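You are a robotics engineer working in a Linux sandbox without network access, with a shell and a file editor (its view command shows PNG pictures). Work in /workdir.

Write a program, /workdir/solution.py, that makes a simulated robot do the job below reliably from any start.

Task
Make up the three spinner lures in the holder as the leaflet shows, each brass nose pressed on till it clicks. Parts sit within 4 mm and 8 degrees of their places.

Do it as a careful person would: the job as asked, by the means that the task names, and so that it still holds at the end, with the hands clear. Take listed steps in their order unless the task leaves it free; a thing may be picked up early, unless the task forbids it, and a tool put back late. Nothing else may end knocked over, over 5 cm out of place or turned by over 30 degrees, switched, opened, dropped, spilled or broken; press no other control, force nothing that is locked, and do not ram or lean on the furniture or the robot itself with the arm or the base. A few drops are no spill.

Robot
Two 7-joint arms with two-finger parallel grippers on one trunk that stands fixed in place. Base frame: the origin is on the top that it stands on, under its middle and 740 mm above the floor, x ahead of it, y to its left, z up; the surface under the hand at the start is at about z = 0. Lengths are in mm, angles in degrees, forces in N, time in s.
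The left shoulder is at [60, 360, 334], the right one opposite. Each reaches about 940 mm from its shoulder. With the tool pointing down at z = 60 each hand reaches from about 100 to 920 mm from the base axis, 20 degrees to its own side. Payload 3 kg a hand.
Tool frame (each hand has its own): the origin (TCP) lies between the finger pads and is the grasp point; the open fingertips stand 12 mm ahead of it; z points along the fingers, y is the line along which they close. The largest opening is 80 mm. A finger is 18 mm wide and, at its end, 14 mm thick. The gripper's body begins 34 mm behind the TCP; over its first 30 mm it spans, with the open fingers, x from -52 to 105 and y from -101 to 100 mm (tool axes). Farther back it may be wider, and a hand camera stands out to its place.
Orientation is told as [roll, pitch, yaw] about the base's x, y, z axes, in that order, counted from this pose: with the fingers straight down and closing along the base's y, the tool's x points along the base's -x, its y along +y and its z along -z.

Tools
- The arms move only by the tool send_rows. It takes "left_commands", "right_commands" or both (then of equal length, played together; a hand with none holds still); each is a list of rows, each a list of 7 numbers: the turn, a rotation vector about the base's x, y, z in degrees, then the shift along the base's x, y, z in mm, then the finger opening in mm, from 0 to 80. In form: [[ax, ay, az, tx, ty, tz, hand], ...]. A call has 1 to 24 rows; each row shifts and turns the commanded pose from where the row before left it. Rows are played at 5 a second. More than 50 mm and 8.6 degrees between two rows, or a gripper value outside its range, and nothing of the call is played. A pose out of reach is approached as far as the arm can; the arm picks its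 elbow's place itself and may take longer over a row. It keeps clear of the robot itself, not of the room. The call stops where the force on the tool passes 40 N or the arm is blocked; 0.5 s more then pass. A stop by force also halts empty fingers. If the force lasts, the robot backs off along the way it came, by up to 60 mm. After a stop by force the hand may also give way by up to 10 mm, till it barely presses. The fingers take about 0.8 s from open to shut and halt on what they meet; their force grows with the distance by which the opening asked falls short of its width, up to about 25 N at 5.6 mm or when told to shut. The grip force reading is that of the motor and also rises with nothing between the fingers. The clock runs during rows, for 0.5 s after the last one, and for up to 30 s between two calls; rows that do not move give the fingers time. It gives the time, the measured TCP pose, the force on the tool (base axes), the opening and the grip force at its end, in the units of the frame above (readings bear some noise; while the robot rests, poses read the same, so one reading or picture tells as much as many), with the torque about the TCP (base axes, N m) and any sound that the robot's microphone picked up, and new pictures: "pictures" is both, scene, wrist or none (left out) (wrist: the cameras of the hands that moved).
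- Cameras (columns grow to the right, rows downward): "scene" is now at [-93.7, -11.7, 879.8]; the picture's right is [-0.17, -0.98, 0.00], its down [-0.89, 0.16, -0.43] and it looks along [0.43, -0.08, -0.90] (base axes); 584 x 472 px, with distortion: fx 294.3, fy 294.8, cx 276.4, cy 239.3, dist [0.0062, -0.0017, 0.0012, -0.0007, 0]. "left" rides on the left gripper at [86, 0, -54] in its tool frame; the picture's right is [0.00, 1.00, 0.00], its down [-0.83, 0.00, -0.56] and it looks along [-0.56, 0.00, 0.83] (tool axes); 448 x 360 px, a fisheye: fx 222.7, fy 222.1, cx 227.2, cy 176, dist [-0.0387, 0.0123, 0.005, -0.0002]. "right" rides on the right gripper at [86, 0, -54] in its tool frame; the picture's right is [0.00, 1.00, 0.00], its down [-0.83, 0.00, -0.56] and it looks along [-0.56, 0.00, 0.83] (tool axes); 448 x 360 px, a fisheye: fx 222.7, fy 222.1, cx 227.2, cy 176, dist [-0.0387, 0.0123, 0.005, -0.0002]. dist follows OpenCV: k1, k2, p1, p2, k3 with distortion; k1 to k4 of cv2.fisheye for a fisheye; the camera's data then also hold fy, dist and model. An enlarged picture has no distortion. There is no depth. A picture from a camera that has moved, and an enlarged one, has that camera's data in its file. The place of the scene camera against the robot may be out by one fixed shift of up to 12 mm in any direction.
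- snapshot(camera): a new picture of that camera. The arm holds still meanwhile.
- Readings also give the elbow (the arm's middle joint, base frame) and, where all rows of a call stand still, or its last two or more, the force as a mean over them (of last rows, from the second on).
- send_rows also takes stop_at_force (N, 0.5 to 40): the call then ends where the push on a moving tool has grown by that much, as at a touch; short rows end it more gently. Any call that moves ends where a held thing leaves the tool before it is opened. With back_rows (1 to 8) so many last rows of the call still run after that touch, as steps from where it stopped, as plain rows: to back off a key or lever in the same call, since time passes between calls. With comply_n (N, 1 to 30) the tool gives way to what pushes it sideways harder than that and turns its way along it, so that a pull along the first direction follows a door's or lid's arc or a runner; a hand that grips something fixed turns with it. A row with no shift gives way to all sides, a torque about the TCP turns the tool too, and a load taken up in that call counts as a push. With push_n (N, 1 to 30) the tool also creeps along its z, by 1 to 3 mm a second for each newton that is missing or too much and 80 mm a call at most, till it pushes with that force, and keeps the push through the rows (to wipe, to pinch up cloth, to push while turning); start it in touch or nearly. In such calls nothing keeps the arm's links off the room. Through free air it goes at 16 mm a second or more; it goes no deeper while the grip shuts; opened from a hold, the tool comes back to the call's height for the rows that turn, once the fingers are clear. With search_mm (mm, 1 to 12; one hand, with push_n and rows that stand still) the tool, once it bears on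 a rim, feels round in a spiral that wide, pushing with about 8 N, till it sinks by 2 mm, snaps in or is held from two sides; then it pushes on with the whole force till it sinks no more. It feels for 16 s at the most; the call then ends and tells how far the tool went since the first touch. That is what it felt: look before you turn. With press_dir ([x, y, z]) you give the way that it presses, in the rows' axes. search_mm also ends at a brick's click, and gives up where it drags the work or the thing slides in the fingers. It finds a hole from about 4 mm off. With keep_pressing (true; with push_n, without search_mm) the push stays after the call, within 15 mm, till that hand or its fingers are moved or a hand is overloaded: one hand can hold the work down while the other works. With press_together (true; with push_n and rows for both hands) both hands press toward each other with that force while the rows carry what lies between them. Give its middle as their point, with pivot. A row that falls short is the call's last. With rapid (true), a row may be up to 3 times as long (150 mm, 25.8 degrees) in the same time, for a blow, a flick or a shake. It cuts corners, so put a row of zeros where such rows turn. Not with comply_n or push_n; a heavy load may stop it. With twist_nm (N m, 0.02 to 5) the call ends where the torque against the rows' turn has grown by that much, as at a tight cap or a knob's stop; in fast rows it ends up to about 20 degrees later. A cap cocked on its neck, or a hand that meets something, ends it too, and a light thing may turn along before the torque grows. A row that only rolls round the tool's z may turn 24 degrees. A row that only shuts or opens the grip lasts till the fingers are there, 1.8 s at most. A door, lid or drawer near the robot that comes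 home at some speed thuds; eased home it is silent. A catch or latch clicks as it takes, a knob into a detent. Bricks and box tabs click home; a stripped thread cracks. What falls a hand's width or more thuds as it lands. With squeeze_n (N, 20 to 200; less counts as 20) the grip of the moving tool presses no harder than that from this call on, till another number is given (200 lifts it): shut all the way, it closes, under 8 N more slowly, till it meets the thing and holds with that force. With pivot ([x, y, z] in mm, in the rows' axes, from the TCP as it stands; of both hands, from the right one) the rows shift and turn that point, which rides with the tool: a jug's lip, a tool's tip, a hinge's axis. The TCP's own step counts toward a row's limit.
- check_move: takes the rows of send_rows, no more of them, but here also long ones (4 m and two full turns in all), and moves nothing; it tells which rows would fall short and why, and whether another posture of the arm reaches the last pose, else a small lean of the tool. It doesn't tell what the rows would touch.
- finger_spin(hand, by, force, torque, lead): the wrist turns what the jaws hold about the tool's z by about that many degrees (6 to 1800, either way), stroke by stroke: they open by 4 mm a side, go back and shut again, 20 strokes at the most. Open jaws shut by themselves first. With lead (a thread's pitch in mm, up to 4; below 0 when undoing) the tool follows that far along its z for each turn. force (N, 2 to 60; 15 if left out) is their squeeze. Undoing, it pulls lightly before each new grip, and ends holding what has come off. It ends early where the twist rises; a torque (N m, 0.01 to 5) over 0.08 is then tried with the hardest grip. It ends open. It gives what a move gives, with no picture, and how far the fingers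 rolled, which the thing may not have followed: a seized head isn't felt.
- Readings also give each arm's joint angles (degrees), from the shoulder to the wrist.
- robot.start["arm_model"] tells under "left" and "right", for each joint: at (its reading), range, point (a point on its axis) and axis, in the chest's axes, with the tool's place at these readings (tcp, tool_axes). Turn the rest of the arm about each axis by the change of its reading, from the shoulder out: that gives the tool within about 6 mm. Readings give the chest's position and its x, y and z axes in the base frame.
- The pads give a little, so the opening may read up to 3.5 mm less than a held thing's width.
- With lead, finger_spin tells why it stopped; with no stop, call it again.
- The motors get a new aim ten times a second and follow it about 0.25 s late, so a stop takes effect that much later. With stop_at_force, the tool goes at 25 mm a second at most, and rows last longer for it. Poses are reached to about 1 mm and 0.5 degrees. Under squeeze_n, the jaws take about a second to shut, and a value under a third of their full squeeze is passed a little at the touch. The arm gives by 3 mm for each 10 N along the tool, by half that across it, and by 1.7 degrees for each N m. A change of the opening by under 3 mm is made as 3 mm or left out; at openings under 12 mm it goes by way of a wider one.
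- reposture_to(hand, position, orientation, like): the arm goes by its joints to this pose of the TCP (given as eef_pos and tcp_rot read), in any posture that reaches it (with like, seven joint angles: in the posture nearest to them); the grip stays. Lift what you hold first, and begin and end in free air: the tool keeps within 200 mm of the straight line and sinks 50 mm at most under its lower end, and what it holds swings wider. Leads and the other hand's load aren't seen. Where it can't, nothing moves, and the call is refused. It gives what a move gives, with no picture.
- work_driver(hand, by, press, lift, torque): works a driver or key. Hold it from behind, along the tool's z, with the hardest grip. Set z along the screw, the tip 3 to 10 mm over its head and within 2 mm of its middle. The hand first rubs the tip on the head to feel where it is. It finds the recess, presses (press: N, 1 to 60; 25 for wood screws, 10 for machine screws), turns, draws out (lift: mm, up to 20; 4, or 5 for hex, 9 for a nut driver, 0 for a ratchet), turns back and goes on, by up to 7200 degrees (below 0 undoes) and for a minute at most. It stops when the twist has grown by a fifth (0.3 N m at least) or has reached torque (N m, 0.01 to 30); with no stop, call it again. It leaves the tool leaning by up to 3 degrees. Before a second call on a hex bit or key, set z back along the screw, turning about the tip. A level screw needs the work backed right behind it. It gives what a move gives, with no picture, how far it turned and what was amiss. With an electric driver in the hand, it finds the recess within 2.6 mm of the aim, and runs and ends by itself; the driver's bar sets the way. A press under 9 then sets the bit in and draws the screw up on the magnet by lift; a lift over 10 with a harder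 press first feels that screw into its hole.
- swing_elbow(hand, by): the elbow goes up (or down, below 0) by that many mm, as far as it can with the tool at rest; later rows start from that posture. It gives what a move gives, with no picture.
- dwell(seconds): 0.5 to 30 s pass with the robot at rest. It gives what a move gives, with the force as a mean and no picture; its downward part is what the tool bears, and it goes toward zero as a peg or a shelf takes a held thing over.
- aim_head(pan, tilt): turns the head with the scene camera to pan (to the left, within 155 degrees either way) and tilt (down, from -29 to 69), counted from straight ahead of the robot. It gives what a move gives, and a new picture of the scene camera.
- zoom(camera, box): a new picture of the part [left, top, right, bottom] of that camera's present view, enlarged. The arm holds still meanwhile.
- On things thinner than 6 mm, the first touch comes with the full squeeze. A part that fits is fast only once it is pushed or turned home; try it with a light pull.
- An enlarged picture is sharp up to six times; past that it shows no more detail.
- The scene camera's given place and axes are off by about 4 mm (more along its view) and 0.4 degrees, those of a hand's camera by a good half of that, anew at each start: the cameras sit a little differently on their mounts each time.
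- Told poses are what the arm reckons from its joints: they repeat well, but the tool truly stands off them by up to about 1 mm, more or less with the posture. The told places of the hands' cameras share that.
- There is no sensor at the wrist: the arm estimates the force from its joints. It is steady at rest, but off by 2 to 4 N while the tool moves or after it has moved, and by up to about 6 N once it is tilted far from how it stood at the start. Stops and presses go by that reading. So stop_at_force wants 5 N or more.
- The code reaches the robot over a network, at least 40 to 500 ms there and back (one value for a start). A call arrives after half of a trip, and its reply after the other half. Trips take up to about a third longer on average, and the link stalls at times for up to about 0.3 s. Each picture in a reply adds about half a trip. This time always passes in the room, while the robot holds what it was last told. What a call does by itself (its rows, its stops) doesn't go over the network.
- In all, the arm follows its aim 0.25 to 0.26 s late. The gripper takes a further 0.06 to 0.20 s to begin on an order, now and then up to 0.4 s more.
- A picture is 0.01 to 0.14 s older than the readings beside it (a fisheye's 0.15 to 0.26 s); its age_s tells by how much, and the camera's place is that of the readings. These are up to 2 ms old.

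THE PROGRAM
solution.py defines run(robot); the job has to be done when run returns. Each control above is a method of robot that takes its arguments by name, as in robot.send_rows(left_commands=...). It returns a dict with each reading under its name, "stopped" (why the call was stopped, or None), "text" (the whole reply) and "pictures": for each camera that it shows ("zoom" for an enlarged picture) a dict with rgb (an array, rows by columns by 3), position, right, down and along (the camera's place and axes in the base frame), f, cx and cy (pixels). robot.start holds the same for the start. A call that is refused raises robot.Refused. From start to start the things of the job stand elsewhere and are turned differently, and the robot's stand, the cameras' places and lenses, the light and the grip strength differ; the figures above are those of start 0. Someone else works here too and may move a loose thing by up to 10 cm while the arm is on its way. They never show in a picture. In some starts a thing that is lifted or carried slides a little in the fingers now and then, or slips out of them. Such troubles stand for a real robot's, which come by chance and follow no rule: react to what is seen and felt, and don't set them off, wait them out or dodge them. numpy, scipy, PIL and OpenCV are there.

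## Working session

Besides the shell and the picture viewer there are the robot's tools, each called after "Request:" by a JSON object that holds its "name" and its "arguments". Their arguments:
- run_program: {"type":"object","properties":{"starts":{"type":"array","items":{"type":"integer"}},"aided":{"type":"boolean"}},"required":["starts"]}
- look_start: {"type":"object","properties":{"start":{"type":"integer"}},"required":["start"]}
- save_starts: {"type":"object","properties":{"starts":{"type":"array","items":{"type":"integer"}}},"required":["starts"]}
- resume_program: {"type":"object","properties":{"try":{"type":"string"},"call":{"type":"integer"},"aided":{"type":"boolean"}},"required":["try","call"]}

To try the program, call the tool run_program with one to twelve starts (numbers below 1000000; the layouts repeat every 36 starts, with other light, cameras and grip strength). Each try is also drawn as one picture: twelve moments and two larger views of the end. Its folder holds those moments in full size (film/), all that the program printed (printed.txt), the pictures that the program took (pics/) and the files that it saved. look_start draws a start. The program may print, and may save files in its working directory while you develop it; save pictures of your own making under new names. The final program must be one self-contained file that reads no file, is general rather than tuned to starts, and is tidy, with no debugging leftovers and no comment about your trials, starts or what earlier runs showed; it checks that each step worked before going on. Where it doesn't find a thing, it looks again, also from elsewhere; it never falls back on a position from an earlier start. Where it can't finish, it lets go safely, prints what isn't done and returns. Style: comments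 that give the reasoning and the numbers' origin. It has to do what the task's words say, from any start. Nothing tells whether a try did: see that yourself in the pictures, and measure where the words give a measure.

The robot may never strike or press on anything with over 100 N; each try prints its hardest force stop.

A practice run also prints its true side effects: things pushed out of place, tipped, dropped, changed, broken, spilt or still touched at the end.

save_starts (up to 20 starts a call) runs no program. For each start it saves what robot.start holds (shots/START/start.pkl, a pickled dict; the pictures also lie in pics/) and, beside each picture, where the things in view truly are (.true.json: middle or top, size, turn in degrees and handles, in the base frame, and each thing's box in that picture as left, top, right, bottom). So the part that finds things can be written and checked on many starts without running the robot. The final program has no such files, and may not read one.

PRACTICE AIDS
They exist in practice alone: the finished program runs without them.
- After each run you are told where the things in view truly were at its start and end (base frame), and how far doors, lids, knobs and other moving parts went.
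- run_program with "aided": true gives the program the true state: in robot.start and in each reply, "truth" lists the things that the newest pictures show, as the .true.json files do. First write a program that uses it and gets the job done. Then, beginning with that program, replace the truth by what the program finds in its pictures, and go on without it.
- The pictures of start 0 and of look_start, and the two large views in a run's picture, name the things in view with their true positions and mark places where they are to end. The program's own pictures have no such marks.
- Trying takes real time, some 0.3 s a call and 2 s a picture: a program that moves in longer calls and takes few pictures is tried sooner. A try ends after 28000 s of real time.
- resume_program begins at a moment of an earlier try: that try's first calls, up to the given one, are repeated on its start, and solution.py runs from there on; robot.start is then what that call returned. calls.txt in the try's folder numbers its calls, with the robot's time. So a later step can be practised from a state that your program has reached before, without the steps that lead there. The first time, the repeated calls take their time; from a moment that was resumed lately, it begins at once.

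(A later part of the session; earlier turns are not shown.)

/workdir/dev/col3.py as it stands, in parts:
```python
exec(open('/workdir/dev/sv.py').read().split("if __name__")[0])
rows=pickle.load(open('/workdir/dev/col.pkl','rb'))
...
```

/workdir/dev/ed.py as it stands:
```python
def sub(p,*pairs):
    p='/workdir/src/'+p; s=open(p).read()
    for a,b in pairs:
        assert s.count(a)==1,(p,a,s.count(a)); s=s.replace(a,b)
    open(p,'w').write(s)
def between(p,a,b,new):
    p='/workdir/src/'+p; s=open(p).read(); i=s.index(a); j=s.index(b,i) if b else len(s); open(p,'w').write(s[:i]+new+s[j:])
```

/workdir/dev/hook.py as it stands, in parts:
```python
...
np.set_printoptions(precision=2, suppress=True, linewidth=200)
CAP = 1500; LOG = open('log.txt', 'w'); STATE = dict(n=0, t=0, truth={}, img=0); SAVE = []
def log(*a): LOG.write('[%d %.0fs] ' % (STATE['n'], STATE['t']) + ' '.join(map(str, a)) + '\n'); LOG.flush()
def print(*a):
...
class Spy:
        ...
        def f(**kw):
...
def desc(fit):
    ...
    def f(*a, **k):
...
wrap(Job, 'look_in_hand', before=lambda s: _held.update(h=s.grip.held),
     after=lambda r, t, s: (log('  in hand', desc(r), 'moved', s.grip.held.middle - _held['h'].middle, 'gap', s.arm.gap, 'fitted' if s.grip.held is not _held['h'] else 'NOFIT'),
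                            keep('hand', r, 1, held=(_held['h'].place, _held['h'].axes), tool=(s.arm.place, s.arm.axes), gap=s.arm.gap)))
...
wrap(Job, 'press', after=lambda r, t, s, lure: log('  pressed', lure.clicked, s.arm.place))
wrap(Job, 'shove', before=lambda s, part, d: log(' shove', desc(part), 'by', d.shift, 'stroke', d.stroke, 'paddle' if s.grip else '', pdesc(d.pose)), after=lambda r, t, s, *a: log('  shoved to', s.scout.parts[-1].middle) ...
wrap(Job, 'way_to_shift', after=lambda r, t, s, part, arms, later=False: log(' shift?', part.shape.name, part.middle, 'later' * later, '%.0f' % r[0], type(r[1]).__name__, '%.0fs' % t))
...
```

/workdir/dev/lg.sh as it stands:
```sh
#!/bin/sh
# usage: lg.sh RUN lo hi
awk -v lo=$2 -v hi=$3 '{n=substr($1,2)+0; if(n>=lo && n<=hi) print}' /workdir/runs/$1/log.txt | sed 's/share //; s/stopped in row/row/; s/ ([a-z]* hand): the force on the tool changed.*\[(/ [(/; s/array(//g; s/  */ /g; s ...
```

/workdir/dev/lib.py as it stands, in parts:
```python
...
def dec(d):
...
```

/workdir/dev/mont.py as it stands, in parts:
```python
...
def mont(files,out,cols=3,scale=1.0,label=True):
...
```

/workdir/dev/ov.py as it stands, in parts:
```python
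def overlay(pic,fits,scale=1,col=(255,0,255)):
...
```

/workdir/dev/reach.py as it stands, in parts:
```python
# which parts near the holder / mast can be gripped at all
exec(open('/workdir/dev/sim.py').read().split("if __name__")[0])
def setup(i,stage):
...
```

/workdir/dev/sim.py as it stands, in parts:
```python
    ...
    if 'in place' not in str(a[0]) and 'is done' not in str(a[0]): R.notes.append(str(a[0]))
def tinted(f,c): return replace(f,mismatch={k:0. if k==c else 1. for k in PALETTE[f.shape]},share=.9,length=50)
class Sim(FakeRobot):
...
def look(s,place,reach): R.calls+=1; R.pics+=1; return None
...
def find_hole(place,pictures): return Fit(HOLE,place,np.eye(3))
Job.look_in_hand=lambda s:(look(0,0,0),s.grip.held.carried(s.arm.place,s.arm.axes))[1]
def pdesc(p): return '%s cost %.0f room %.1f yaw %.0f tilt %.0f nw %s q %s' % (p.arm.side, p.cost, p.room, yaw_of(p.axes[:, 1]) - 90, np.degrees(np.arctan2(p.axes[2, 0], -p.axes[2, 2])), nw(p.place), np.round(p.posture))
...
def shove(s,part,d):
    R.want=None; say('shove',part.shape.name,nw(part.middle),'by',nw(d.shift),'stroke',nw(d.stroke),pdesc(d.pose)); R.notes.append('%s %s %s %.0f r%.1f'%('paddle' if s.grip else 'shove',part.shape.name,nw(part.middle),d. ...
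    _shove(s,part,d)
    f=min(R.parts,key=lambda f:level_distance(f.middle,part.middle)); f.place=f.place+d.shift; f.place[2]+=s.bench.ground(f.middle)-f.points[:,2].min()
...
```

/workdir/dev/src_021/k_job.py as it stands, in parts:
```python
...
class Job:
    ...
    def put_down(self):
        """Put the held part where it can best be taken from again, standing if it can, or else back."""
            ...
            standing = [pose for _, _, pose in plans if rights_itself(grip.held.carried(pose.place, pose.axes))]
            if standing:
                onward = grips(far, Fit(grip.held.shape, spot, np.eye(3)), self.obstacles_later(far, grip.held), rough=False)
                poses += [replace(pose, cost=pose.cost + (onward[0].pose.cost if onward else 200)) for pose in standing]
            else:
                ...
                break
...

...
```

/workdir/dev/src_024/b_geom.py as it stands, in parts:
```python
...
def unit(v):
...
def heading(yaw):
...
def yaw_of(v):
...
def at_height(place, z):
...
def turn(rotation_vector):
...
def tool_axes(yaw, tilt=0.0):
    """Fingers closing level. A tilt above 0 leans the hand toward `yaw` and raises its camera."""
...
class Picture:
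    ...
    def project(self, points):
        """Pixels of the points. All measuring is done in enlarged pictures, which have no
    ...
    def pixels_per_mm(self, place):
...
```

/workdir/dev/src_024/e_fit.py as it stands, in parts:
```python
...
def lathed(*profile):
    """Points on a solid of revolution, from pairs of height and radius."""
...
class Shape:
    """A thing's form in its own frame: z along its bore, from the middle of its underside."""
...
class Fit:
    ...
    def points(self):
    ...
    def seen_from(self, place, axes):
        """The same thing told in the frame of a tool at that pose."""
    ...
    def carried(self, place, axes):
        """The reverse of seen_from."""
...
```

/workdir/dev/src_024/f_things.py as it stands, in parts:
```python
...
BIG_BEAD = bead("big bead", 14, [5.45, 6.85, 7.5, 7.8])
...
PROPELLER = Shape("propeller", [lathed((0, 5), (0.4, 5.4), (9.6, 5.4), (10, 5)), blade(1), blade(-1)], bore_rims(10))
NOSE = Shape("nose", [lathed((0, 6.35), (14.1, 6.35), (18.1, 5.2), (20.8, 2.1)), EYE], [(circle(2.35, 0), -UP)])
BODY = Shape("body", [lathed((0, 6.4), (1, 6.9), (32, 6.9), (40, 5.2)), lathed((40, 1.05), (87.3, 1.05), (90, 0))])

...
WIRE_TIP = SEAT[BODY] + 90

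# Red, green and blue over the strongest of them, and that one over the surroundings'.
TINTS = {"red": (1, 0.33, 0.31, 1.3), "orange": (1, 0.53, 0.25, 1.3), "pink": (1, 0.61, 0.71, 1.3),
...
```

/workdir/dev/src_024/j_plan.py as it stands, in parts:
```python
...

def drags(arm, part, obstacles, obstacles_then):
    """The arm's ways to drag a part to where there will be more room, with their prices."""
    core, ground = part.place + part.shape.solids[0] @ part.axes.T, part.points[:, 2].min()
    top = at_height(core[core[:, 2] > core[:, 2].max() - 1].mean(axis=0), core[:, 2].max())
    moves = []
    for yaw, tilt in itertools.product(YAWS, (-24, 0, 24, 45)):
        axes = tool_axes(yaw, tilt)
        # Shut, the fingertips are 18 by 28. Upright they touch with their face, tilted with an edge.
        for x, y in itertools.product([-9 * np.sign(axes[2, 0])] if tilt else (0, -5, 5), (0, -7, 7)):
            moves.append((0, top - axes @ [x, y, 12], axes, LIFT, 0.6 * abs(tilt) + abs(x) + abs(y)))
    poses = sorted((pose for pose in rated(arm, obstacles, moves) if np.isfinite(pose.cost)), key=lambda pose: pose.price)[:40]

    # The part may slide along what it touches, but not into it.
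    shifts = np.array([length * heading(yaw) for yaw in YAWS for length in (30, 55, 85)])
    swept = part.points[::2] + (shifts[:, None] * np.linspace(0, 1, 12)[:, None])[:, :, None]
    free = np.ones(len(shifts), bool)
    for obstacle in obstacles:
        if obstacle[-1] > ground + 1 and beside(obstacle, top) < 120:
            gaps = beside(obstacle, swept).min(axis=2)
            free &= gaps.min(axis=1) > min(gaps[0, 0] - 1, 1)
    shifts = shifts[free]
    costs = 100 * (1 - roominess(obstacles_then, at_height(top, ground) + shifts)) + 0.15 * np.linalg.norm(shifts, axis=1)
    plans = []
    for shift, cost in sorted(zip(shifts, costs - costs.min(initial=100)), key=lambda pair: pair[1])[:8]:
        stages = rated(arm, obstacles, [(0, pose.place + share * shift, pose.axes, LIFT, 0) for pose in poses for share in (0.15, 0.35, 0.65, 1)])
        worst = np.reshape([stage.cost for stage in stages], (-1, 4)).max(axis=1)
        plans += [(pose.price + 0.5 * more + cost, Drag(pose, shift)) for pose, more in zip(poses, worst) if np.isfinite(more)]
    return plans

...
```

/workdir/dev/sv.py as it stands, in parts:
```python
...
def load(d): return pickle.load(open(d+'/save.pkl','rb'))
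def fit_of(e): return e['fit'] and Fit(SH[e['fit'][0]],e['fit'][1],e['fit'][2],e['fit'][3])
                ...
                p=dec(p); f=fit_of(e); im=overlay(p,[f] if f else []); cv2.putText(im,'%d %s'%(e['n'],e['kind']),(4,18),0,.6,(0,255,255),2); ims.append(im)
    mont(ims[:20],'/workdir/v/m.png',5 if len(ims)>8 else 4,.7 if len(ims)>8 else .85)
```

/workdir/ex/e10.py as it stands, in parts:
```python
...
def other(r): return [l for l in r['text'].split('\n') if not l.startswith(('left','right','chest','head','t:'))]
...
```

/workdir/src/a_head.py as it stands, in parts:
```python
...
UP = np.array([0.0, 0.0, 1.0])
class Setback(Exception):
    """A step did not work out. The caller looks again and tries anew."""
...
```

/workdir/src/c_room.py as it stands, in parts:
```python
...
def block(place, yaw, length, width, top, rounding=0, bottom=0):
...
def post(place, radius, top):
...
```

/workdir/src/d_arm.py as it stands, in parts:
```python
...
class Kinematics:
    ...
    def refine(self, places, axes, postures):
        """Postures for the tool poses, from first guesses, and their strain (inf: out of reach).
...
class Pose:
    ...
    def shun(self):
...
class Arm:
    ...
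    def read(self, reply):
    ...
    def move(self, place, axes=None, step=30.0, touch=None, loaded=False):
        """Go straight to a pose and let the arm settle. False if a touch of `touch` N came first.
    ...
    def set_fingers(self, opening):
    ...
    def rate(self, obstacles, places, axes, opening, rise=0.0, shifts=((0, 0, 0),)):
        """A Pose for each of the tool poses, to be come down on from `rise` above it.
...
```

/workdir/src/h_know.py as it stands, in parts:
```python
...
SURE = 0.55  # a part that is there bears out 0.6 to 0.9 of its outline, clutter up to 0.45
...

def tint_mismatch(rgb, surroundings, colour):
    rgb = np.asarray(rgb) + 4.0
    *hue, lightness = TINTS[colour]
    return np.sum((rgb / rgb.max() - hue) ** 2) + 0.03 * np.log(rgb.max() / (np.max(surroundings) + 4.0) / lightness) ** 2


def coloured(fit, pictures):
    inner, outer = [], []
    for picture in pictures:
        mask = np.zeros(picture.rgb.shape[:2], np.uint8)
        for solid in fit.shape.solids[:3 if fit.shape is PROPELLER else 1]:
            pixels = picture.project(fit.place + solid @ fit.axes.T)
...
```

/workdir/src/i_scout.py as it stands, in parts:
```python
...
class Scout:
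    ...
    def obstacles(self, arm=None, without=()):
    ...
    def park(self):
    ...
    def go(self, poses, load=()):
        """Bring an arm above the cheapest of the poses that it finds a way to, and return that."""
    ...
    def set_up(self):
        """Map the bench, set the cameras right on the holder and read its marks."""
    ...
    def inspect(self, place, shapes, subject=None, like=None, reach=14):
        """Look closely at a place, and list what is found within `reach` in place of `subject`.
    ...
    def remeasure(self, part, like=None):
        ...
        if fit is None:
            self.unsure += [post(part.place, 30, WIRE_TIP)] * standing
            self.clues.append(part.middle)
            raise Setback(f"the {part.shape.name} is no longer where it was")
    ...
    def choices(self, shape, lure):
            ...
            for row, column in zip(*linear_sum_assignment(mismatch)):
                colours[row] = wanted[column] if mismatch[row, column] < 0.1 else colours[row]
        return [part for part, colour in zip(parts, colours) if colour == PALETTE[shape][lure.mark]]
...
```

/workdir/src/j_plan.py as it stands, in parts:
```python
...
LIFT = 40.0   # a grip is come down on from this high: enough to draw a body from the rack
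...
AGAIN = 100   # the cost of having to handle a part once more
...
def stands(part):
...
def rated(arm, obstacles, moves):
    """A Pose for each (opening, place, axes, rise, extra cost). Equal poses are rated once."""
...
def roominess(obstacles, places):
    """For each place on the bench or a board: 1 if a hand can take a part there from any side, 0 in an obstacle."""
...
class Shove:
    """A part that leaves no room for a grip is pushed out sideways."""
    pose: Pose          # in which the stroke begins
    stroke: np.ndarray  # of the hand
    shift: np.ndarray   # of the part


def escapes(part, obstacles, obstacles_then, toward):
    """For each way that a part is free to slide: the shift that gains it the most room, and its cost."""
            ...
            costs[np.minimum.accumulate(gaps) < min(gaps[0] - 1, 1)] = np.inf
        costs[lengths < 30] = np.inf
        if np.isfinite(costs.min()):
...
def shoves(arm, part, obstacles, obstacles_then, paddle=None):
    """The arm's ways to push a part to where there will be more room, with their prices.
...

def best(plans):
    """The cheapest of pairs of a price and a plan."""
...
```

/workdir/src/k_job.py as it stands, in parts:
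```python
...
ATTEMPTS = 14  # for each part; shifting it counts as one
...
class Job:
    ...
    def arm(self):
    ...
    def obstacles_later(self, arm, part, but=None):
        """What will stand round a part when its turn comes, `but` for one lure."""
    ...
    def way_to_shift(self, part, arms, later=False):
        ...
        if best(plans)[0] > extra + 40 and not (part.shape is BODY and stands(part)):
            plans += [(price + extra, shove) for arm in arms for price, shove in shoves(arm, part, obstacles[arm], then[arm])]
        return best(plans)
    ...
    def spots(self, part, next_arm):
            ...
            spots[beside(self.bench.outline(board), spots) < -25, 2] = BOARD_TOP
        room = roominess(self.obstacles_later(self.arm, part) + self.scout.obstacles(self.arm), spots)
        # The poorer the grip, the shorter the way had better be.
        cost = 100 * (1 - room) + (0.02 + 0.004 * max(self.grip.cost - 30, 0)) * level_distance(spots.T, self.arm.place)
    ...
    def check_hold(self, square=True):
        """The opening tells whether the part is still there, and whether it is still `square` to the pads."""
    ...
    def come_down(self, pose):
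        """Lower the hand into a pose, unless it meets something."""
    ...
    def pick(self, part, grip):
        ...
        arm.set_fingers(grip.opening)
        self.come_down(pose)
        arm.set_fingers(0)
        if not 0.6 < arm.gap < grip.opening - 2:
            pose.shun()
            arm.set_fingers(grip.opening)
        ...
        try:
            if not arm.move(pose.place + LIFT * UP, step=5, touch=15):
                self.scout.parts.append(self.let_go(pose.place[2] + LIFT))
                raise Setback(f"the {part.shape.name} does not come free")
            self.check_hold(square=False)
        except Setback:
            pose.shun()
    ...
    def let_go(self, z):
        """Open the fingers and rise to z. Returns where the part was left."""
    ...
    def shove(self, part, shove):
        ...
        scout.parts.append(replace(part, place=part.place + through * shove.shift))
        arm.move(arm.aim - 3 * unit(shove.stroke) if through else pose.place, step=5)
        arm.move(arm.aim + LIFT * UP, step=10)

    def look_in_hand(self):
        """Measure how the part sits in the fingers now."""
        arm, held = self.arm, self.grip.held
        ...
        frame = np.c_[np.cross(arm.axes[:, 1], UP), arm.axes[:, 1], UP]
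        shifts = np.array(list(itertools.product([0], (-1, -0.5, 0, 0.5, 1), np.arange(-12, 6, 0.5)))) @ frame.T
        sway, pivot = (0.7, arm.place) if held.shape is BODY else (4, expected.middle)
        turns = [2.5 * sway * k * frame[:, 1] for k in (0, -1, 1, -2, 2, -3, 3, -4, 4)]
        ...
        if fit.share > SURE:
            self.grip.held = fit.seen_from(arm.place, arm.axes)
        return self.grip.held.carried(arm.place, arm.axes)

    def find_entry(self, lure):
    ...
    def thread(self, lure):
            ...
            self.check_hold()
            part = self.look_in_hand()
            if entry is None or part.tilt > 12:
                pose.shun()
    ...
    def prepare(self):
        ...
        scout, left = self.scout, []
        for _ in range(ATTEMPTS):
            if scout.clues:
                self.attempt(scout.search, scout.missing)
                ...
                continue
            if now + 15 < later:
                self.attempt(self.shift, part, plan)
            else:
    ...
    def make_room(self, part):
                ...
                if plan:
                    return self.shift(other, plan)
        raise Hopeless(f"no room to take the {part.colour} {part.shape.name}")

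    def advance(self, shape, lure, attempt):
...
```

```bash
cd /workdir; cp -r src dev/src_026; grep -c "in hand" runs/02[2-6]*/log.txt | tr '\n' ' '; grep -h NOFIT runs/02[2-6]*/log.txt | cut -c1-200
cat > /tmp/e1.py <<'E'
exec(open('/workdir/dev/ed.py').read())
between('f_things.py','# Red, green and blue over the strongest',None,'''# Hue, saturation, and brightness over the surroundings', as the hand cameras see them.
TINTS = {"red": (1, 0.64, 1.2), "orange": (21, 0.64, 1.5), "pink": (-12, 0.35, 1.4),
         "gold": (39, 0.6, 1.15), "brass": (39, 0.6, 1.15), "silver": (30, 0.08, 1.3),
         "black": (30, 0.06, 0.45), "white": (30, 0.07, 1.5), "yellow": (46, 0.7, 1.5),
         "green": (115, 0.45, 0.6), "blue": (223, 0.54, 1.05)}
# A body's foot is sunk in its hole and its waist has black bands, so its colour is read above these.
PAINTED = {BODY: [lathed((27, 6.9), (40, 5.2))]}


''')
between('h_know.py','def tint_mismatch','def coloured','''def tint_mismatch(rgb, surroundings, colour):
    """The squared distance from a colour, in units of what light and camera make it vary by."""
    rgb = np.asarray(rgb) + 4.0
    chroma = rgb / rgb.max() @ np.exp(2j * np.pi / 3 * np.arange(3))
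    hue, saturation, brightness = TINTS[colour]
    return (saturation * abs(chroma) * (2 * np.sin((np.angle(chroma) - np.radians(hue)) / 2) / 0.07) ** 2
            + ((abs(chroma) - saturation) / 0.1) ** 2
            + (np.log(rgb.max() / (np.max(surroundings) + 4.0) / brightness) / 0.3) ** 2)


''')
sub('h_know.py',('for solid in fit.shape.solids[:3 if fit.shape is PROPELLER else 1]:','for solid in PAINTED.get(fit.shape, fit.shape.solids):'))
sub('i_scout.py',('mismatch[row, column] < 0.1 else','mismatch[row, column] < 20 else'),
('''            self.unsure += [post(part.place, 30, WIRE_TIP)] * standing
''','''            if standing:
                self.unsure.append(post(part.place, 30, WIRE_TIP))
'''))
sub('j_plan.py',('''    """A part that leaves no room for a grip is pushed out sideways."""''','''    """A part that leaves no room for a grip is pushed out sideways, or drawn out from above."""'''),
('''    shift: np.ndarray   # of the part
''','''    shift: np.ndarray   # of the part
    from_above: bool = False
'''),
('costs[lengths < 30] = np.inf','costs[lengths < 24] = np.inf'),
('''def best(plans):''','''def drags(arm, part, obstacles, obstacles_then):
    """The arm's ways to draw a part out of a corner with the shut fingertips resting on it, with their prices."""
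    if part.shape is BODY or part.shape is NOSE and stands(part):
        return []
    crown = at_height(part.middle, part.points[:, 2].max())
    # What lies on its side rolls, and so falls behind the fingertips by as much as it moves.
    rolling = unit(np.cross(UP, part.axes[:, 2])) * (part.tilt > 45)
    face, moves, strokes = np.array([9, 14]) - 1.5, [], []  # half the fingertips' end, less the arm's error
    for (shift, cost), side in itertools.product(escapes(part, obstacles, obstacles_then, arm.hub), (0, 90, 180, 270)):
        axes, shares = tool_axes(yaw_of(shift) + side), np.linspace(0, 1, 41)
        for ahead in np.arange(-12, 12.1, 1.5):
            lag = rolling * (shift @ rolling)
            contacts = -ahead * unit(shift) - np.outer(shares, lag)
            share = shares[np.logical_and.accumulate((np.abs(contacts @ axes[:, :2]) <= face).all(axis=1))].max(initial=0)
            gain = share * np.linalg.norm(shift)
            if gain > 2:
                moves.append((0, crown + ahead * unit(shift) + 11 * UP, axes, LIFT, cost + 80 / gain + 0.5 * abs(ahead)))
                strokes.append((share * (shift + lag), share * shift))
    plans = sorted(zip(rated(arm, obstacles, moves), strokes), key=lambda plan: plan[0].price)[:40]
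    stages = rated(arm, obstacles, [(0, pose.place + share * stroke, pose.axes, LIFT, 0)
                                    for pose, (stroke, _) in plans for share in (0.25, 0.5, 0.75, 1)])
    return [(pose.price, Shove(pose, *stroke, from_above=True)) for k, (pose, stroke) in enumerate(plans)
            if all(np.isfinite(stage.cost) for stage in stages[4 * k:4 * k + 4])]


def best(plans):'''))
sub('k_job.py',
('''            plans += [(price + extra, shove) for arm in arms for price, shove in shoves(arm, part, obstacles[arm], then[arm])]''',
'''            plans += [(price + extra, shove) for arm in arms for ways in (shoves, drags)
                      for price, shove in ways(arm, part, obstacles[arm], then[arm])]'''),
('''        room = roominess(self.obstacles_later(self.arm, part) + self.scout.obstacles(self.arm), spots)
''','''        things = self.obstacles_later(self.arm, part) + self.scout.obstacles(self.arm)
        if part.shape is BODY:
            # It is as much in the way of the other parts as they would be in its way, were they as tall.
            things += [post(other.middle, 0, WIRE_TIP) for other in self.scout.parts]
        room = roominess(things, spots)
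'''),
('''            if not arm.move(pose.place + LIFT * UP, step=5, touch=15):
                self.scout.parts.append(self.let_go(pose.place[2] + LIFT))
                raise Setback(f"the {part.shape.name} does not come free")
            self.check_hold(square=False)
''','''            free = arm.move(pose.place + LIFT * UP, step=5, touch=15)
            self.check_hold(square=False)
            if free and part.shape is BODY:
                # One that has slid down the fingers would drag the rack along.
                free = self.look_in_hand() and np.linalg.norm(self.grip.held.place - held.place) < 12
            if not free:
                arm.move(pose.place, step=2, touch=5.5)
                self.let_go(pose.place[2] + LIFT)
                self.scout.parts.append(part)
                raise Setback(f"the {part.shape.name} has not come up with the hand")
'''),
('''        self.come_down(pose)
        pose.shun()  # should the part stay where it is, the next try is to go differently
        through = arm.move(arm.aim + shove.stroke, step=4, touch=8)
''','''        if shove.from_above:
            self.come_down(replace(pose, place=pose.place + 4 * UP))
            if not arm.move(pose.place - 2.5 * UP, step=1, touch=5.5):
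                arm.move(arm.aim - 1.7 * UP, loaded=True)  # some 5 N
            through = arm.move(arm.aim + shove.stroke, step=3, touch=12, loaded=True)
        else:
            self.come_down(pose)
            pose.shun()  # should the part stay where it is, the next try is to go differently
            through = arm.move(arm.aim + shove.stroke, step=4, touch=8)
            arm.move(arm.aim - 3 * unit(shove.stroke) if through else pose.place, step=5)
        arm.move(arm.aim + LIFT * UP, step=5)
'''),
('''        arm.move(arm.aim - 3 * unit(shove.stroke) if through else pose.place, step=5)
        arm.move(arm.aim + LIFT * UP, step=10)
''',''),
('''        """Measure how the part sits in the fingers now."""''','''        """Measure how the part sits in the fingers now. Returns where it is, or None if it is not made out."""'''),
('''        shifts = np.array(list(itertools.product([0], (-1, -0.5, 0, 0.5, 1), np.arange(-12, 6, 0.5)))) @ frame.T
''','''        slides = np.arange(-34 if held.shape is BODY else -12, 6, 0.5)
        shifts = np.array(list(itertools.product([0], (-1, -0.5, 0, 0.5, 1), slides))) @ frame.T
'''),
('''            self.grip.held = fit.seen_from(arm.place, arm.axes)
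        return self.grip.held.carried(arm.place, arm.axes)
''','''            self.grip.held = fit.seen_from(arm.place, arm.axes)
            return fit
'''),
('''            if entry is None or part.tilt > 12:''','''            if entry is None or part is None or part.tilt > 12:'''),
('''            if now + 15 < later:
''','''            # What is awkward in any case is better done while there is room to try again.
            if now + (15 if later < 70 + AGAIN * (not stands(part)) else -15) < later:
'''),
('''        for _ in range(ATTEMPTS):
            if scout.clues:''','''        for _ in range(2 * ATTEMPTS):
            if scout.clues:'''),
('''                    return self.shift(other, plan)
''','''                    return self.shift(other, plan)
        self.scout.parts.sort(key=lambda other: other is not part)  # any other of its kind is to be tried first
'''),
)
E
python /tmp/e1.py; sed -i 's/^CAP = 1500/CAP = 330/' dev/hook.py; sed -i "s/'paddle' if s.grip else ''/'paddle' if s.grip else 'DRAG' * d.from_above/" dev/hook.py; ./mk.sh dev/hook.py
```

```text
runs/022_start180/log.txt:15 runs/022_start181/log.txt:14 runs/022_start183/log.txt:12 runs/022_start187/log.txt:10 runs/022_start188/log.txt:14 runs/022_start194/log.txt:12 runs/022_start197/log.txt:12 runs/022_start199/log.txt:13 runs/025_start216/log.txt:15 runs/025_start233/log.txt:16 runs/025_start234/log.txt:15 runs/025_start235/log.txt:15 runs/026_start217/log.txt:15 runs/026_start219/log.txt:1 runs/026_start223/log.txt:15 runs/026_start224/log.txt:13 runs/026_start230/log.txt:4 runs/026_start271/log.txt:13 [551 903s]   in hand gold propeller share 0.83 at [ 388.38 -262.23  108.3 ] tilt 0.0 yaw 135 | ('gold propeller', array([ 0.38, -0.23,  0.3 ]), 0) moved [0. 0. 0.] gap 10.1 NOFIT
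[549 1105s]   in hand gold propeller share 0.84 at [ 304.05 -176.61  107.9 ] tilt 0.1 yaw 135 | ('gold propeller', array([ 0.04,  0.39, -0.1 ]), 0) moved [0. 0. 0.] gap 10.5 NOFIT
[218 441s]   in hand yellow body share 0.85 at [ 304.18 -176.52   35.7 ] tilt 0.2 yaw -15 | ('yellow lure body', array([-17.65,  18.54,  19.7 ]), 39) moved [0. 0. 0.] gap 1.1 NOFIT
```

```bash
cd /workdir; cat > /tmp/e2.py <<'E'
exec(open('/workdir/dev/ed.py').read())
sub('k_job.py',
('''        """Measure how the part sits in the fingers now. Returns where it is, or None if it is not made out."""''','''        """Measure how the part sits in the fingers now. False if the picture does not tell."""'''),
('''            self.grip.held = fit.seen_from(arm.place, arm.axes)
            return fit
''','''            self.grip.held = fit.seen_from(arm.place, arm.axes)
        return fit.share > SURE
'''),
('''            part = self.look_in_hand()
            if entry is None or part is None or part.tilt > 12:''','''            # The fingers hide much of a small part, but a body that is not made out has swung aside.
            swung = not self.look_in_hand() and shape is BODY
            part = grip.held.carried(arm.place, arm.axes)
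            if entry is None or swung or part.tilt > 12:'''))
E
python /tmp/e2.py; python - <<'E'
s=open('/workdir/dev/hook.py').read()
s=s.replace("""after=lambda r, t, s: (log('  in hand', desc(r), 'moved'""","""after=lambda ok, t, s: (r := s.grip.held.carried(s.arm.place, s.arm.axes), log('  in hand', desc(r), 'moved'""")
open('/workdir/dev/hook.py','w').write(s)
s=open('/workdir/dev/sim.py').read()
s=s.replace("Job.look_in_hand=lambda s:(look(0,0,0),s.grip.held.carried(s.arm.place,s.arm.axes))[1]","Job.look_in_hand=lambda s:(look(0,0,0),True)[1]")
s=s.replace("'paddle' if s.grip else 'shove'","'paddle' if s.grip else 'drag' if d.from_above else 'shove'")
s=s.replace("{k:0. if k==c else 1. for","{k:0. if k==c else 30. for")
open('/workdir/dev/sim.py','w').write(s)
E
./mk.sh dev/hook.py; cat dev/reach.py | head -30
```

```text
# which parts near the holder / mast can be gripped at all
exec(open('/workdir/dev/sim.py').read().split("if __name__")[0])
def setup(i,stage):
    global R
    R=Sim(DIRS[i],0); job=R.job=Job(R); sc=job.scout; sc.set_up(); sc.unsure=[]
    sc.parts=[p for p in R.parts if p.shape is BODY] if stage==0 else []
    for l in sc.lures:
        for sh in list(SEAT)[:stage]: l.parts[sh]=Fit(sh,at_height(l.hole,SEAT[sh]),job.bench.holder.axes)
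    return job
def sample(job,rng,zone):
    b=job.bench
    while True:
        sh=[BIG_BEAD,SMALL_BEAD,PROPELLER,NOSE][rng.integers(4)]; lying=sh is NOSE or rng.random()<.15
        X=b.holder.place+b.holder.axes@[rng.uniform(-100,100),rng.uniform(-55,55),0] if zone=='H' else rng.uniform(55,130)*heading(yaw_of(b.inward+b.along)+rng.uniform(-60,60))
        f=Fit(sh,X,turn(rng.uniform(0,360)*UP)@turn([0,90*lying,0] if sh is not PROPELLER else [90*lying,0,0])); f=replace(f,place=f.place-f.points[:,2].min()*UP)
        things=b.obstacles()
        if zone=='M': things=[t for t in things if not t.bottom]
        if min(beside(t,f.points).min() for t in things)>1: return f
if __name__=='__main__':
    i,stage,zone,n=int(sys.argv[1]),int(sys.argv[2]),sys.argv[3],int(sys.argv[4]); job=setup(i,stage); rng=np.random.default_rng(i); sc=job.scout; H=job.bench.holder; prices=[]
    for k in range(n):
        f=sample(job,rng,zone); t=time.process_time()
        found=sorted((g for a in sc.arms for g in takings(a,f,sc.obstacles(a),True)),key=lambda g:g.pose.price); g=found and found[0]; prices.append(g.pose.price if g else 999)
        h=f.seen_from(H.place,H.axes) if zone=='H' else f
        if prices[-1]>90: builtins.print(f.shape.name,np.round(h.middle[:2]),'r%.0f'%np.hypot(*f.middle[:2])*(zone=='M'),'tilt %.0f dir %.0f'%(f.tilt,yaw_of(h.axes[:,0 if f.shape is PROPELLER else 2])%360),len(found),g and ('open %.0f own %.0f '%(g.opening,g.cost)+pdesc(g.pose).split(' nw')[0]),'%.1fs'%(time.process_time()-t))
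    builtins.print(np.sort(prices).round())
```

Request:
{"name": "run_program", "arguments": {"starts": [224], "aided": true}}

```text
start 224: the program ran to its end; ended at 622 s after 331 calls; force stops 0; side effects: sp body1 is still touched; picture: runs/027_start224/film.png
truly, at the start (base frame, mm): yellow lure body middle [392.0, 93.0, 49.0], turned -137.0 degrees; big red bead middle [431.0, 240.0, 7.0], turned 60.0 degrees; gold propeller middle [639.0, 316.0, 5.0], turned 118.0 degrees; small black bead middle [475.0, 101.0, 6.0], turned -118.0 degrees; green lure body middle [468.0, 165.0, 49.0], turned -137.0 degrees; big orange bead middle [506.0, 80.0, 7.0], turned -17.0 degrees; silver propeller middle [271.0, 274.0, 5.0], turned 15.0 degrees; blue lure body middle [430.0, 129.0, 49.0], turned -137.0 degrees; big pink bead middle [314.0, -48.0, 7.0], turned -64.0 degrees; gold propeller middle [361.0, 368.0, 5.0], turned -3.0 degrees; small yellow bead middle [546.0, 282.0, 18.0], turned -56.0 degrees; brass nose middle [371.0, 188.0, 7.0], turned -169.0 degrees; brass nose middle [503.0, 132.0, 7.0], turned 64.0 degrees; brass nose middle [233.0, 124.0, 7.0], turned -91.0 degrees; leaflet middle [632.0, 0.0, 133.0], turned -139.0 degrees; bead board middle [550.0, 365.0, 9.0], turned -129.0 degrees
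truly, at the end (base frame, mm): yellow lure body middle [389.0, 262.0, 51.0], turned -121.0 degrees; big red bead middle [431.0, 240.0, 7.0], turned 60.0 degrees; gold propeller middle [639.0, 316.0, 5.0], turned 118.0 degrees; small black bead middle [475.0, 101.0, 6.0], turned -118.0 degrees; green lure body middle [332.0, 234.0, 78.0], turned -122.0 degrees; big orange bead middle [506.0, 80.0, 7.0], turned -17.0 degrees; silver propeller middle [159.0, 137.0, 5.0], turned 46.0 degrees; small white bead middle [143.0, 238.0, 6.0], turned 110.0 degrees; blue lure body middle [430.0, 129.0, 49.0], turned -137.0 degrees; big pink bead middle [314.0, -48.0, 7.0], turned -64.0 degrees; gold propeller middle [212.0, 42.0, 17.0], turned -135.0 degrees; small yellow bead middle [546.0, 282.0, 18.0], turned -56.0 degrees; brass nose middle [339.0, 3.0, 6.0], turned -164.0 degrees; brass nose middle [503.0, 132.0, 7.0], turned 64.0 degrees; brass nose middle [233.0, 124.0, 7.0], turned -91.0 degrees; lure body rack middle [430.0, 129.0, 9.0], turned -137.0 degrees
CAP
```

```bash
cd /workdir; dev/lg.sh 027_start224 148 290 220 | grep -v "^\[[0-9]* [0-9]*s\] up " | grep -i -v "propeller" | head -60; grep "in hand" runs/027_start224/log.txt | cut -c1-200
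```

```text
[149 249s] inspect left nw [263 403.] black small bead 0.79 at [475.05 100.56 0 ] tilt 0 yaw -1 | ('small black bead', [0.05, -0.44, -0.5 ]), 0) 5s
[149 249s] head [1.38 -3.5 8.02 -0.16 -0.24 -0.34] 13 rack [430.41 129.29 0 ] boards [[203.96, 7.49, -0 ]), [549.73, 366.54, -0 ])]
[149 249s] shift? nose [233.55 127.23 6.35] later 89 Grip 2s
[149 249s] shift? nose [233.55 127.23 6.35] 89 Grip 2s
[149 249s] shift? nose [374.51 188.6 6.35] later 251 Grip 2s
[149 249s] shift? nose [374.51 188.6 6.35] 235 Shove 2s
[149 249s] PRINT moving the brass nose to where there is more room
[159 279s] inspect right nw [131 398.] brass nose 0.81 at [384.99 191.06 6.35] tilt 90 yaw 102 | ('brass nose', [0.83, 0.37, -0.65]), 90) 2s
[159 279s] shift? nose [374.8 188.98 6.35] 235 Shove 1s
[159 279s] shove brass nose 0.81 at [384.99 191.06 6.35] tilt 90 yaw 102 | ('brass nose', [0.83, 0.37, -0.65]), 90) by [4.24 -4.24 0 ] stroke [5.24 -9.15 0 ] DRAG right cost 105 room 11.4 yaw -45 tilt 0 at [376.92 186.86
[164 292s] stopped: row 6 [('right', [376.9, 187.3, 26.0], [-0.1, -1.3, 2.8])]
[165 293s] loaded aim [376.9 187.3 24.3] at [377 187.6 25.5] F [-0.6 -1.9 5.3] gap 0.0
[166 295s] loaded aim [382.14 178.15 24.3 ] at [381.8 177.8 25.3] F [-1.6 -1.9 5 ] gap 0.0
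[167 298s] shoved to [379.04 184.74 6.35]
[172 303s] inspect right nw [137 399.] brass nose 0.76 at [387.1 188.99 6.35] tilt 90 yaw -79 | ('brass nose', [0.92, 0.46, 0.35]), 89) 2s
[172 303s] shift? big bead [431.01 240.07 7 ] later 31 Grip 2s
[189 341s] gap 10.4 held [-6.38 -0.01 15 ]
[194 352s] let go at [211.8 42.2 29.1] F [1.4 0.8 -1.3] gap 10.4 tilt 24 part [212.02 42.36 12.8 ] tilt 0
[221 411s] gap 10.4 held [-6.57 -0.02 14.7 ]
[225 420s] let go at [158.9 137.8 16.7] F [-0.2 -0.4 1.8] gap 10.4 tilt 24 part [158.9 137.76 0.6 ] tilt 0
[232 428s] shift? nose [376.89 187.03 6.35] later 237 Grip 3s
[232 428s] shift? nose [376.89 187.03 6.35] 233 Grip 3s
[232 428s] PRINT moving the brass nose to where there is more room
[238 445s] inspect right nw [134 399.] brass nose 0.77 at [387.3 188.79 6.33] tilt 90 yaw -79 | ('brass nose', [1.12, 0.2 , 0.33]), 89) 2s
[238 445s] shift? nose [377.09 186.78 6.33] 233 Grip 1s
[238 445s] pick nose 32.89056677358512 right cost 133 room 9.7 yaw -49 tilt -0 at [377.09 186.78 19.8 ] q [67 38 -7 108 8 35 104.]
[245 460s] gap 11.6 held [-5.29 9 12.88]
[249 470s] let go at [276 106.2 19.9] F [0 -0.5 1.2] gap 11.6 tilt 0 part [273.3 116.3 7.03] tilt 90
[256 479s] inspect right nw [120 270.] brass nose 0.80 at [285.2 115.75 6.35] tilt 90 yaw 135 | ('brass nose', [0.76, 1.21, 0.35]), 89) 2s
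[256 479s] shift? nose [277.89 108.36 6.35] later 188 Grip 5s
[256 479s] shift? nose [277.89 108.36 6.35] 111 Grip 4s
[256 479s] PRINT moving the brass nose to where there is more room
[262 500s] inspect right nw [120 273.] brass nose 0.82 at [285.26 115.37 6.34] tilt 90 yaw 135 | ('brass nose', [0.76, 0.88, 0.34]), 89) 3s
[262 500s] shift? nose [277.9 108.01 6.34] 111 Grip 2s
[262 500s] pick nose 24.7 right cost 11 room 12.4 yaw -135 tilt 0 at [277.13 107.24 13.5 ] q [65 25 -0 133 0 22 -160.]
[270 518s] gap 11.9 held [12.46 0.04 7.76]
[275 530s] let go at [339 2.4 15.3] F [-0.3 -0.7 0.8] gap 11.7 tilt 0 part [342.27 -9.64 7.56] tilt 90
[283 542s] inspect right nw [240 240.] brass nose 0.83 at [341.59 -9.72 6.34] tilt 90 yaw 11 | ('brass nose', [0.14, 0.48, 0.34]), 89) 3s
[283 542s] choose True (14.1, 'right cost 7 room 15 yaw -150 tilt -0 at [392.91 93.5 72 ] q [54 22 -0 125 0 33 -156.]') 1s
[289 556s] inspect right nw [212 344.] yellow body 0.89 at [392.66 93.38 4 ] tilt 0 yaw 0 | ('yellow lure body', [0.66, 0.38, 0 ]), 0) 2s
[289 556s] choose True (14.1, 'right cost 7 room 15 yaw -150 tilt 0 at [392.66 93.38 72 ] q [54 22 -0 125 0 33 -156.]') 0s
[289 556s] pick body 14.1 right cost 7 room 15 yaw -150 tilt 0 at [392.66 93.38 72 ] q [54 22 -0 125 0 33 -156.]
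[296 568s]   in hand yellow body share 0.69 at [392.55  92.86  45.52] tilt 0.1 yaw 0 | ('yellow lure body', array([ 0.63, -0.09,  2.52]), 0) moved [-0.06  0.05 -2.82] gap 1.5 fitted
[304 577s]   in hand yellow body share 0.67 at [388.74 261.66  36.01] tilt 0.2 yaw 15 | ('yellow lure body', array([-0.08, -0.34,  3.01]), 0) moved [ 0.    0.08 -0.09] gap 1.5 fitted
[329 618s]   in hand green body share 0.74 at [469.08 164.17  45.74] tilt 0.2 yaw 0 | ('green lure body', array([0.14, 0.29, 2.74]), 0) moved [-0.07  0.16 -2.44] gap 1.5 fitted
```

```bash
cd /workdir; rm -f v/m.png; cat > /tmp/v.py <<'E'
exec(open('/workdir/dev/sv.py').read().split("if __name__")[0])
S=load('runs/027_start224'); ims=[]
for e in S:
    if e['kind']=='hand' or e['kind']=='inspect' and e['n'] in (159,172):
        for p in e['pics'][:1 if e['kind']=='hand' else 2]:
            p=dec(p); f=fit_of(e); im=overlay(p,[f] if f else []); cv2.putText(im,'%d %s'%(e['n'],e['kind']),(4,18),0,.6,(0,255,255),2); ims.append(im)
mont(ims,'/workdir/v/m.png',4,.85)
E
python /tmp/v.py
```

```text
(no output)
```

View /workdir/v/m.png

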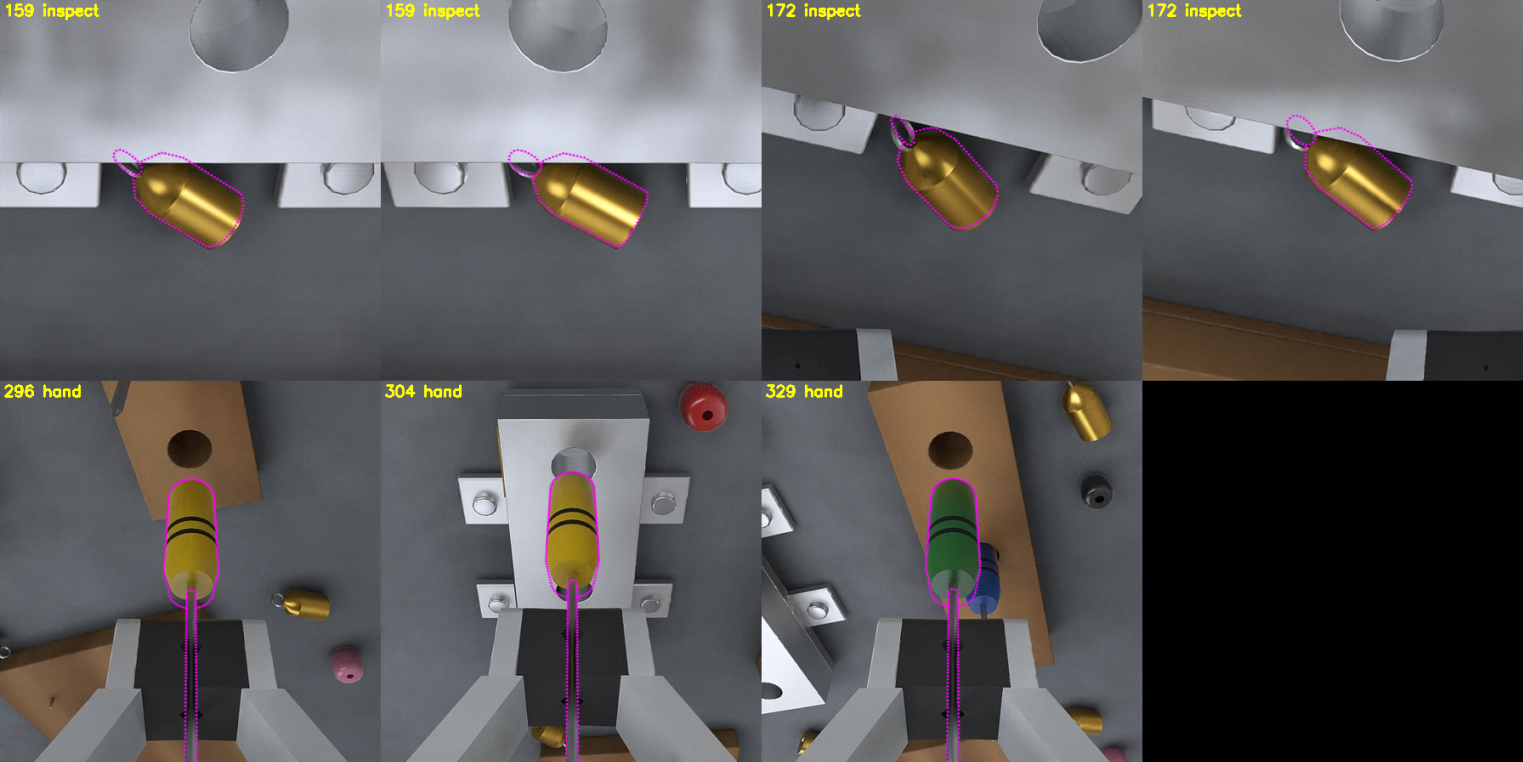

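```bash
cd /workdir; rm -f v/m.png; cat > /tmp/v.py <<'E'
exec(open('/workdir/dev/sv.py').read().split("if __name__")[0])
ims=[]
for run,ns in (('026_start271',None),('026_start230',(395,436))):
  for e in load('runs/'+run):
    if e['fit'] and e['fit'][0]=='body' and (e['kind']=='hand' and not ns or ns and e['n'] in ns):
        for p in e['pics'][:1]:
            p=dec(p); f=fit_of(e); c=p.project(f.middle).astype(int); im=overlay(p,[]); im2=overlay(p,[f])
            k=im.shape[0]/p.rgb.shape[0]; c=(c*k).astype(int); r=int(26*p.pixels_per_mm(f.middle)*k)
            for i in (im,im2): ims.append(cv2.resize(cv2.copyMakeBorder(i,r,r,r,r,0)[c[1]:c[1]+2*r,c[0]+r//2:c[0]+r+r//2],(300,600),interpolation=cv2.INTER_CUBIC))
mont(ims,'/workdir/v/m.png',10,.55)
E
python /tmp/v.py
```

```text
(no output)
```

View /workdir/v/m.png

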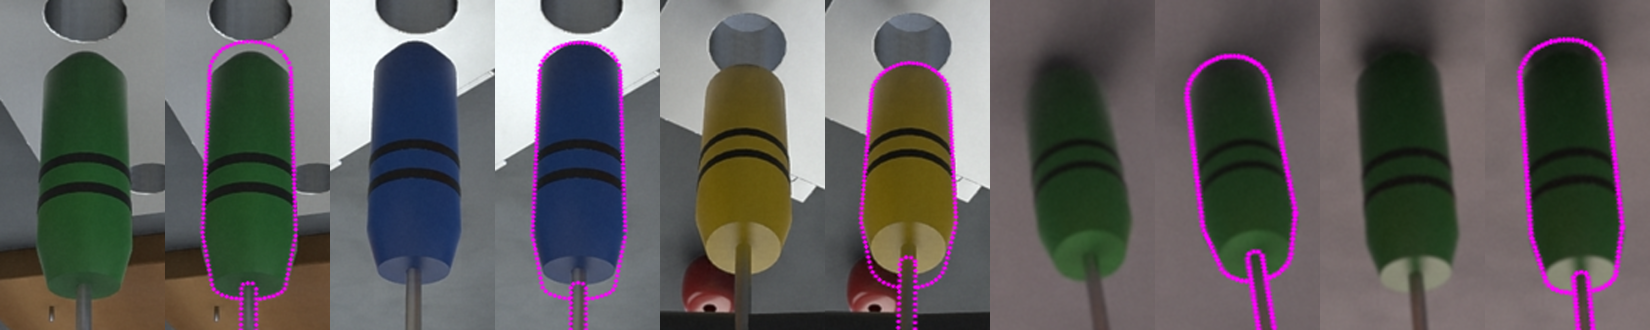

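```bash
cd /workdir; cat > /tmp/v.py <<'E'
exec(open('/workdir/dev/sv.py').read().split("if __name__")[0])
cases=[]
for run in ('026_start271','026_start230','025_start235','027_start224','026_start223','025_start234'):
  for e in load('runs/'+run):
    if e['fit'] and e['fit'][0]=='body' and e['kind']=='hand':
        f=fit_of(e); T=[t for t in e['truth'] if 'body' in t['name'] and 'rack' not in t['name'] and np.linalg.norm(t['centre']-(f.place+45*UP))<6]
        if T: cases.append((dec(e['pics'][0]),replace(f,place=at_height(f.place,T[0]['centre'][2]-45)),e))
print(len(cases))
for r0,z1 in [(6.4,1)]+list(itertools.product((1.5,2.5,3.5,4.5),(3,4,5,6,8))):
    B=Shape("body", [lathed((0, r0), (z1, 6.9), (32, 6.9), (40, 5.2)), BODY.solids[1]]); out=[]
    for p,f,e in cases:
        P,A=e['tool']; hid=lambda pts,_: ((pts-P)@A)[:,2]<14
        g=refine(replace(f,shape=B),[p],(.4,.4,1),(.5,.5,0),hidden=hid); out.append((g.share,g.place[2]-f.place[2]))
    out=np.array(out); print(r0,z1,out.mean(0),out.std(0))
E
python /tmp/v.py
```

```text
19
6.4 1 [0.75 0.06] [0.06 0.41]
1.5 3 [ 0.82 -0.  ] [0.04 0.36]
1.5 4 [ 0.82 -0.15] [0.04 0.32]
1.5 5 [ 0.77 -0.25] [0.03 0.3 ]
1.5 6 [ 0.73 -0.13] [0.03 0.31]
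1.5 8 [ 0.7  -0.08] [0.03 0.32]
2.5 3 [ 0.82 -0.  ] [0.04 0.36]
2.5 4 [ 0.82 -0.16] [0.04 0.32]
2.5 5 [ 0.77 -0.31] [0.03 0.27]
2.5 6 [ 0.72 -0.15] [0.03 0.3 ]
2.5 8 [ 0.7  -0.08] [0.03 0.32]
3.5 3 [ 0.82 -0.01] [0.04 0.36]
3.5 4 [ 0.83 -0.16] [0.06 0.32]
3.5 5 [ 0.79 -0.29] [0.05 0.29]
3.5 6 [ 0.73 -0.26] [0.05 0.28]
3.5 8 [ 0.7  -0.12] [0.04 0.31]
4.5 3 [0.83 0.02] [0.06 0.38]
4.5 4 [ 0.83 -0.1 ] [0.06 0.34]
4.5 5 [ 0.8  -0.15] [0.05 0.33]
4.5 6 [ 0.77 -0.15] [0.04 0.33]
4.5 8 [ 0.73 -0.11] [0.04 0.34]
```

```bash
cd /workdir; cat > /tmp/e3.py <<'E'
exec(open('/workdir/dev/ed.py').read())
sub('f_things.py',('lathed((0, 6.4), (1, 6.9), (32, 6.9), (40, 5.2))','lathed((0, 4), (3.5, 6.9), (32, 6.9), (40, 5.2))'))
E
python /tmp/e3.py; cat > dev/x_drag.py <<'E'

def _run(robot):
    job = Job(robot); sc = job.scout; sc.set_up(); sc.unsure = [block(sc.bench.rack.place, yaw_of(sc.bench.rack.axes[:, 0]), 104, 0, 96, 10)]
    for at, shape, trials in (((233, 124, 7), NOSE, [(0, 0, -6, 1.7, 20), (180, 0, -6, 3.5, 20), (0, 90, -10, 1.7, 30), (180, 90, -10, 3.5, 30), (0, 0, 4.5, 1.7, 6), (180, 0, 6.5, 3.5, 4), (0, 90, 9.5, 2.5, 6), (90, 0, 0, 1.7, 15), (270, 0, 0, 3.5, 15)]),
                              ((314, -48, 7), BIG_BEAD, [(0, 0, 4, 1.7, 25), (180, 0, 4, 3.5, 25)])):
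        part = sc.inspect(np.array(at, float), [shape])
        for d, side, ahead, pre, length in trials:
            roll = unit(np.cross(UP, part.axes[:, 2])) if shape is NOSE else heading(0)
            way = turn(d * UP) @ roll; crown = at_height(part.middle, part.points[:, 2].max())
            axes = [tool_axes(yaw_of(way) + side + k) for k in (0, 180)]; place = crown + ahead * way + 11 * UP
            pose = sc.go([p for a in sc.arms for p in a.rate(sc.obstacles(a, [part]), [place] * 2, axes, 0, LIFT)]); arm = pose.arm
            arm.set_fingers(0); job.come_down(replace(pose, place=pose.place + 4 * UP))
            hit = not arm.move(pose.place - 2.5 * UP, step=1, touch=5.5); z = arm.place[2]
            arm.move(arm.aim - pre * UP, loaded=True); arm.move(arm.aim + length * way, step=3, touch=15, loaded=True); F = arm.force; z2 = arm.place[2]
            arm.move(arm.aim + LIFT * UP, step=5)
            new = sc.inspect(part.middle + length / 2 * way, [shape], part, reach=20)
            builtins.print(shape.name, (d, side, ahead, pre, length), hit, 'z', z, z2, 'F', F @ way, F[2], 'moved', (new.middle - part.middle) @ np.c_[way, np.cross(UP, way)], 'tilt %.0f' % new.tilt); part = new
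    sc.park()
E
./mk.sh dev/hook.py dev/x_drag.py
```

```text
(no output)
```

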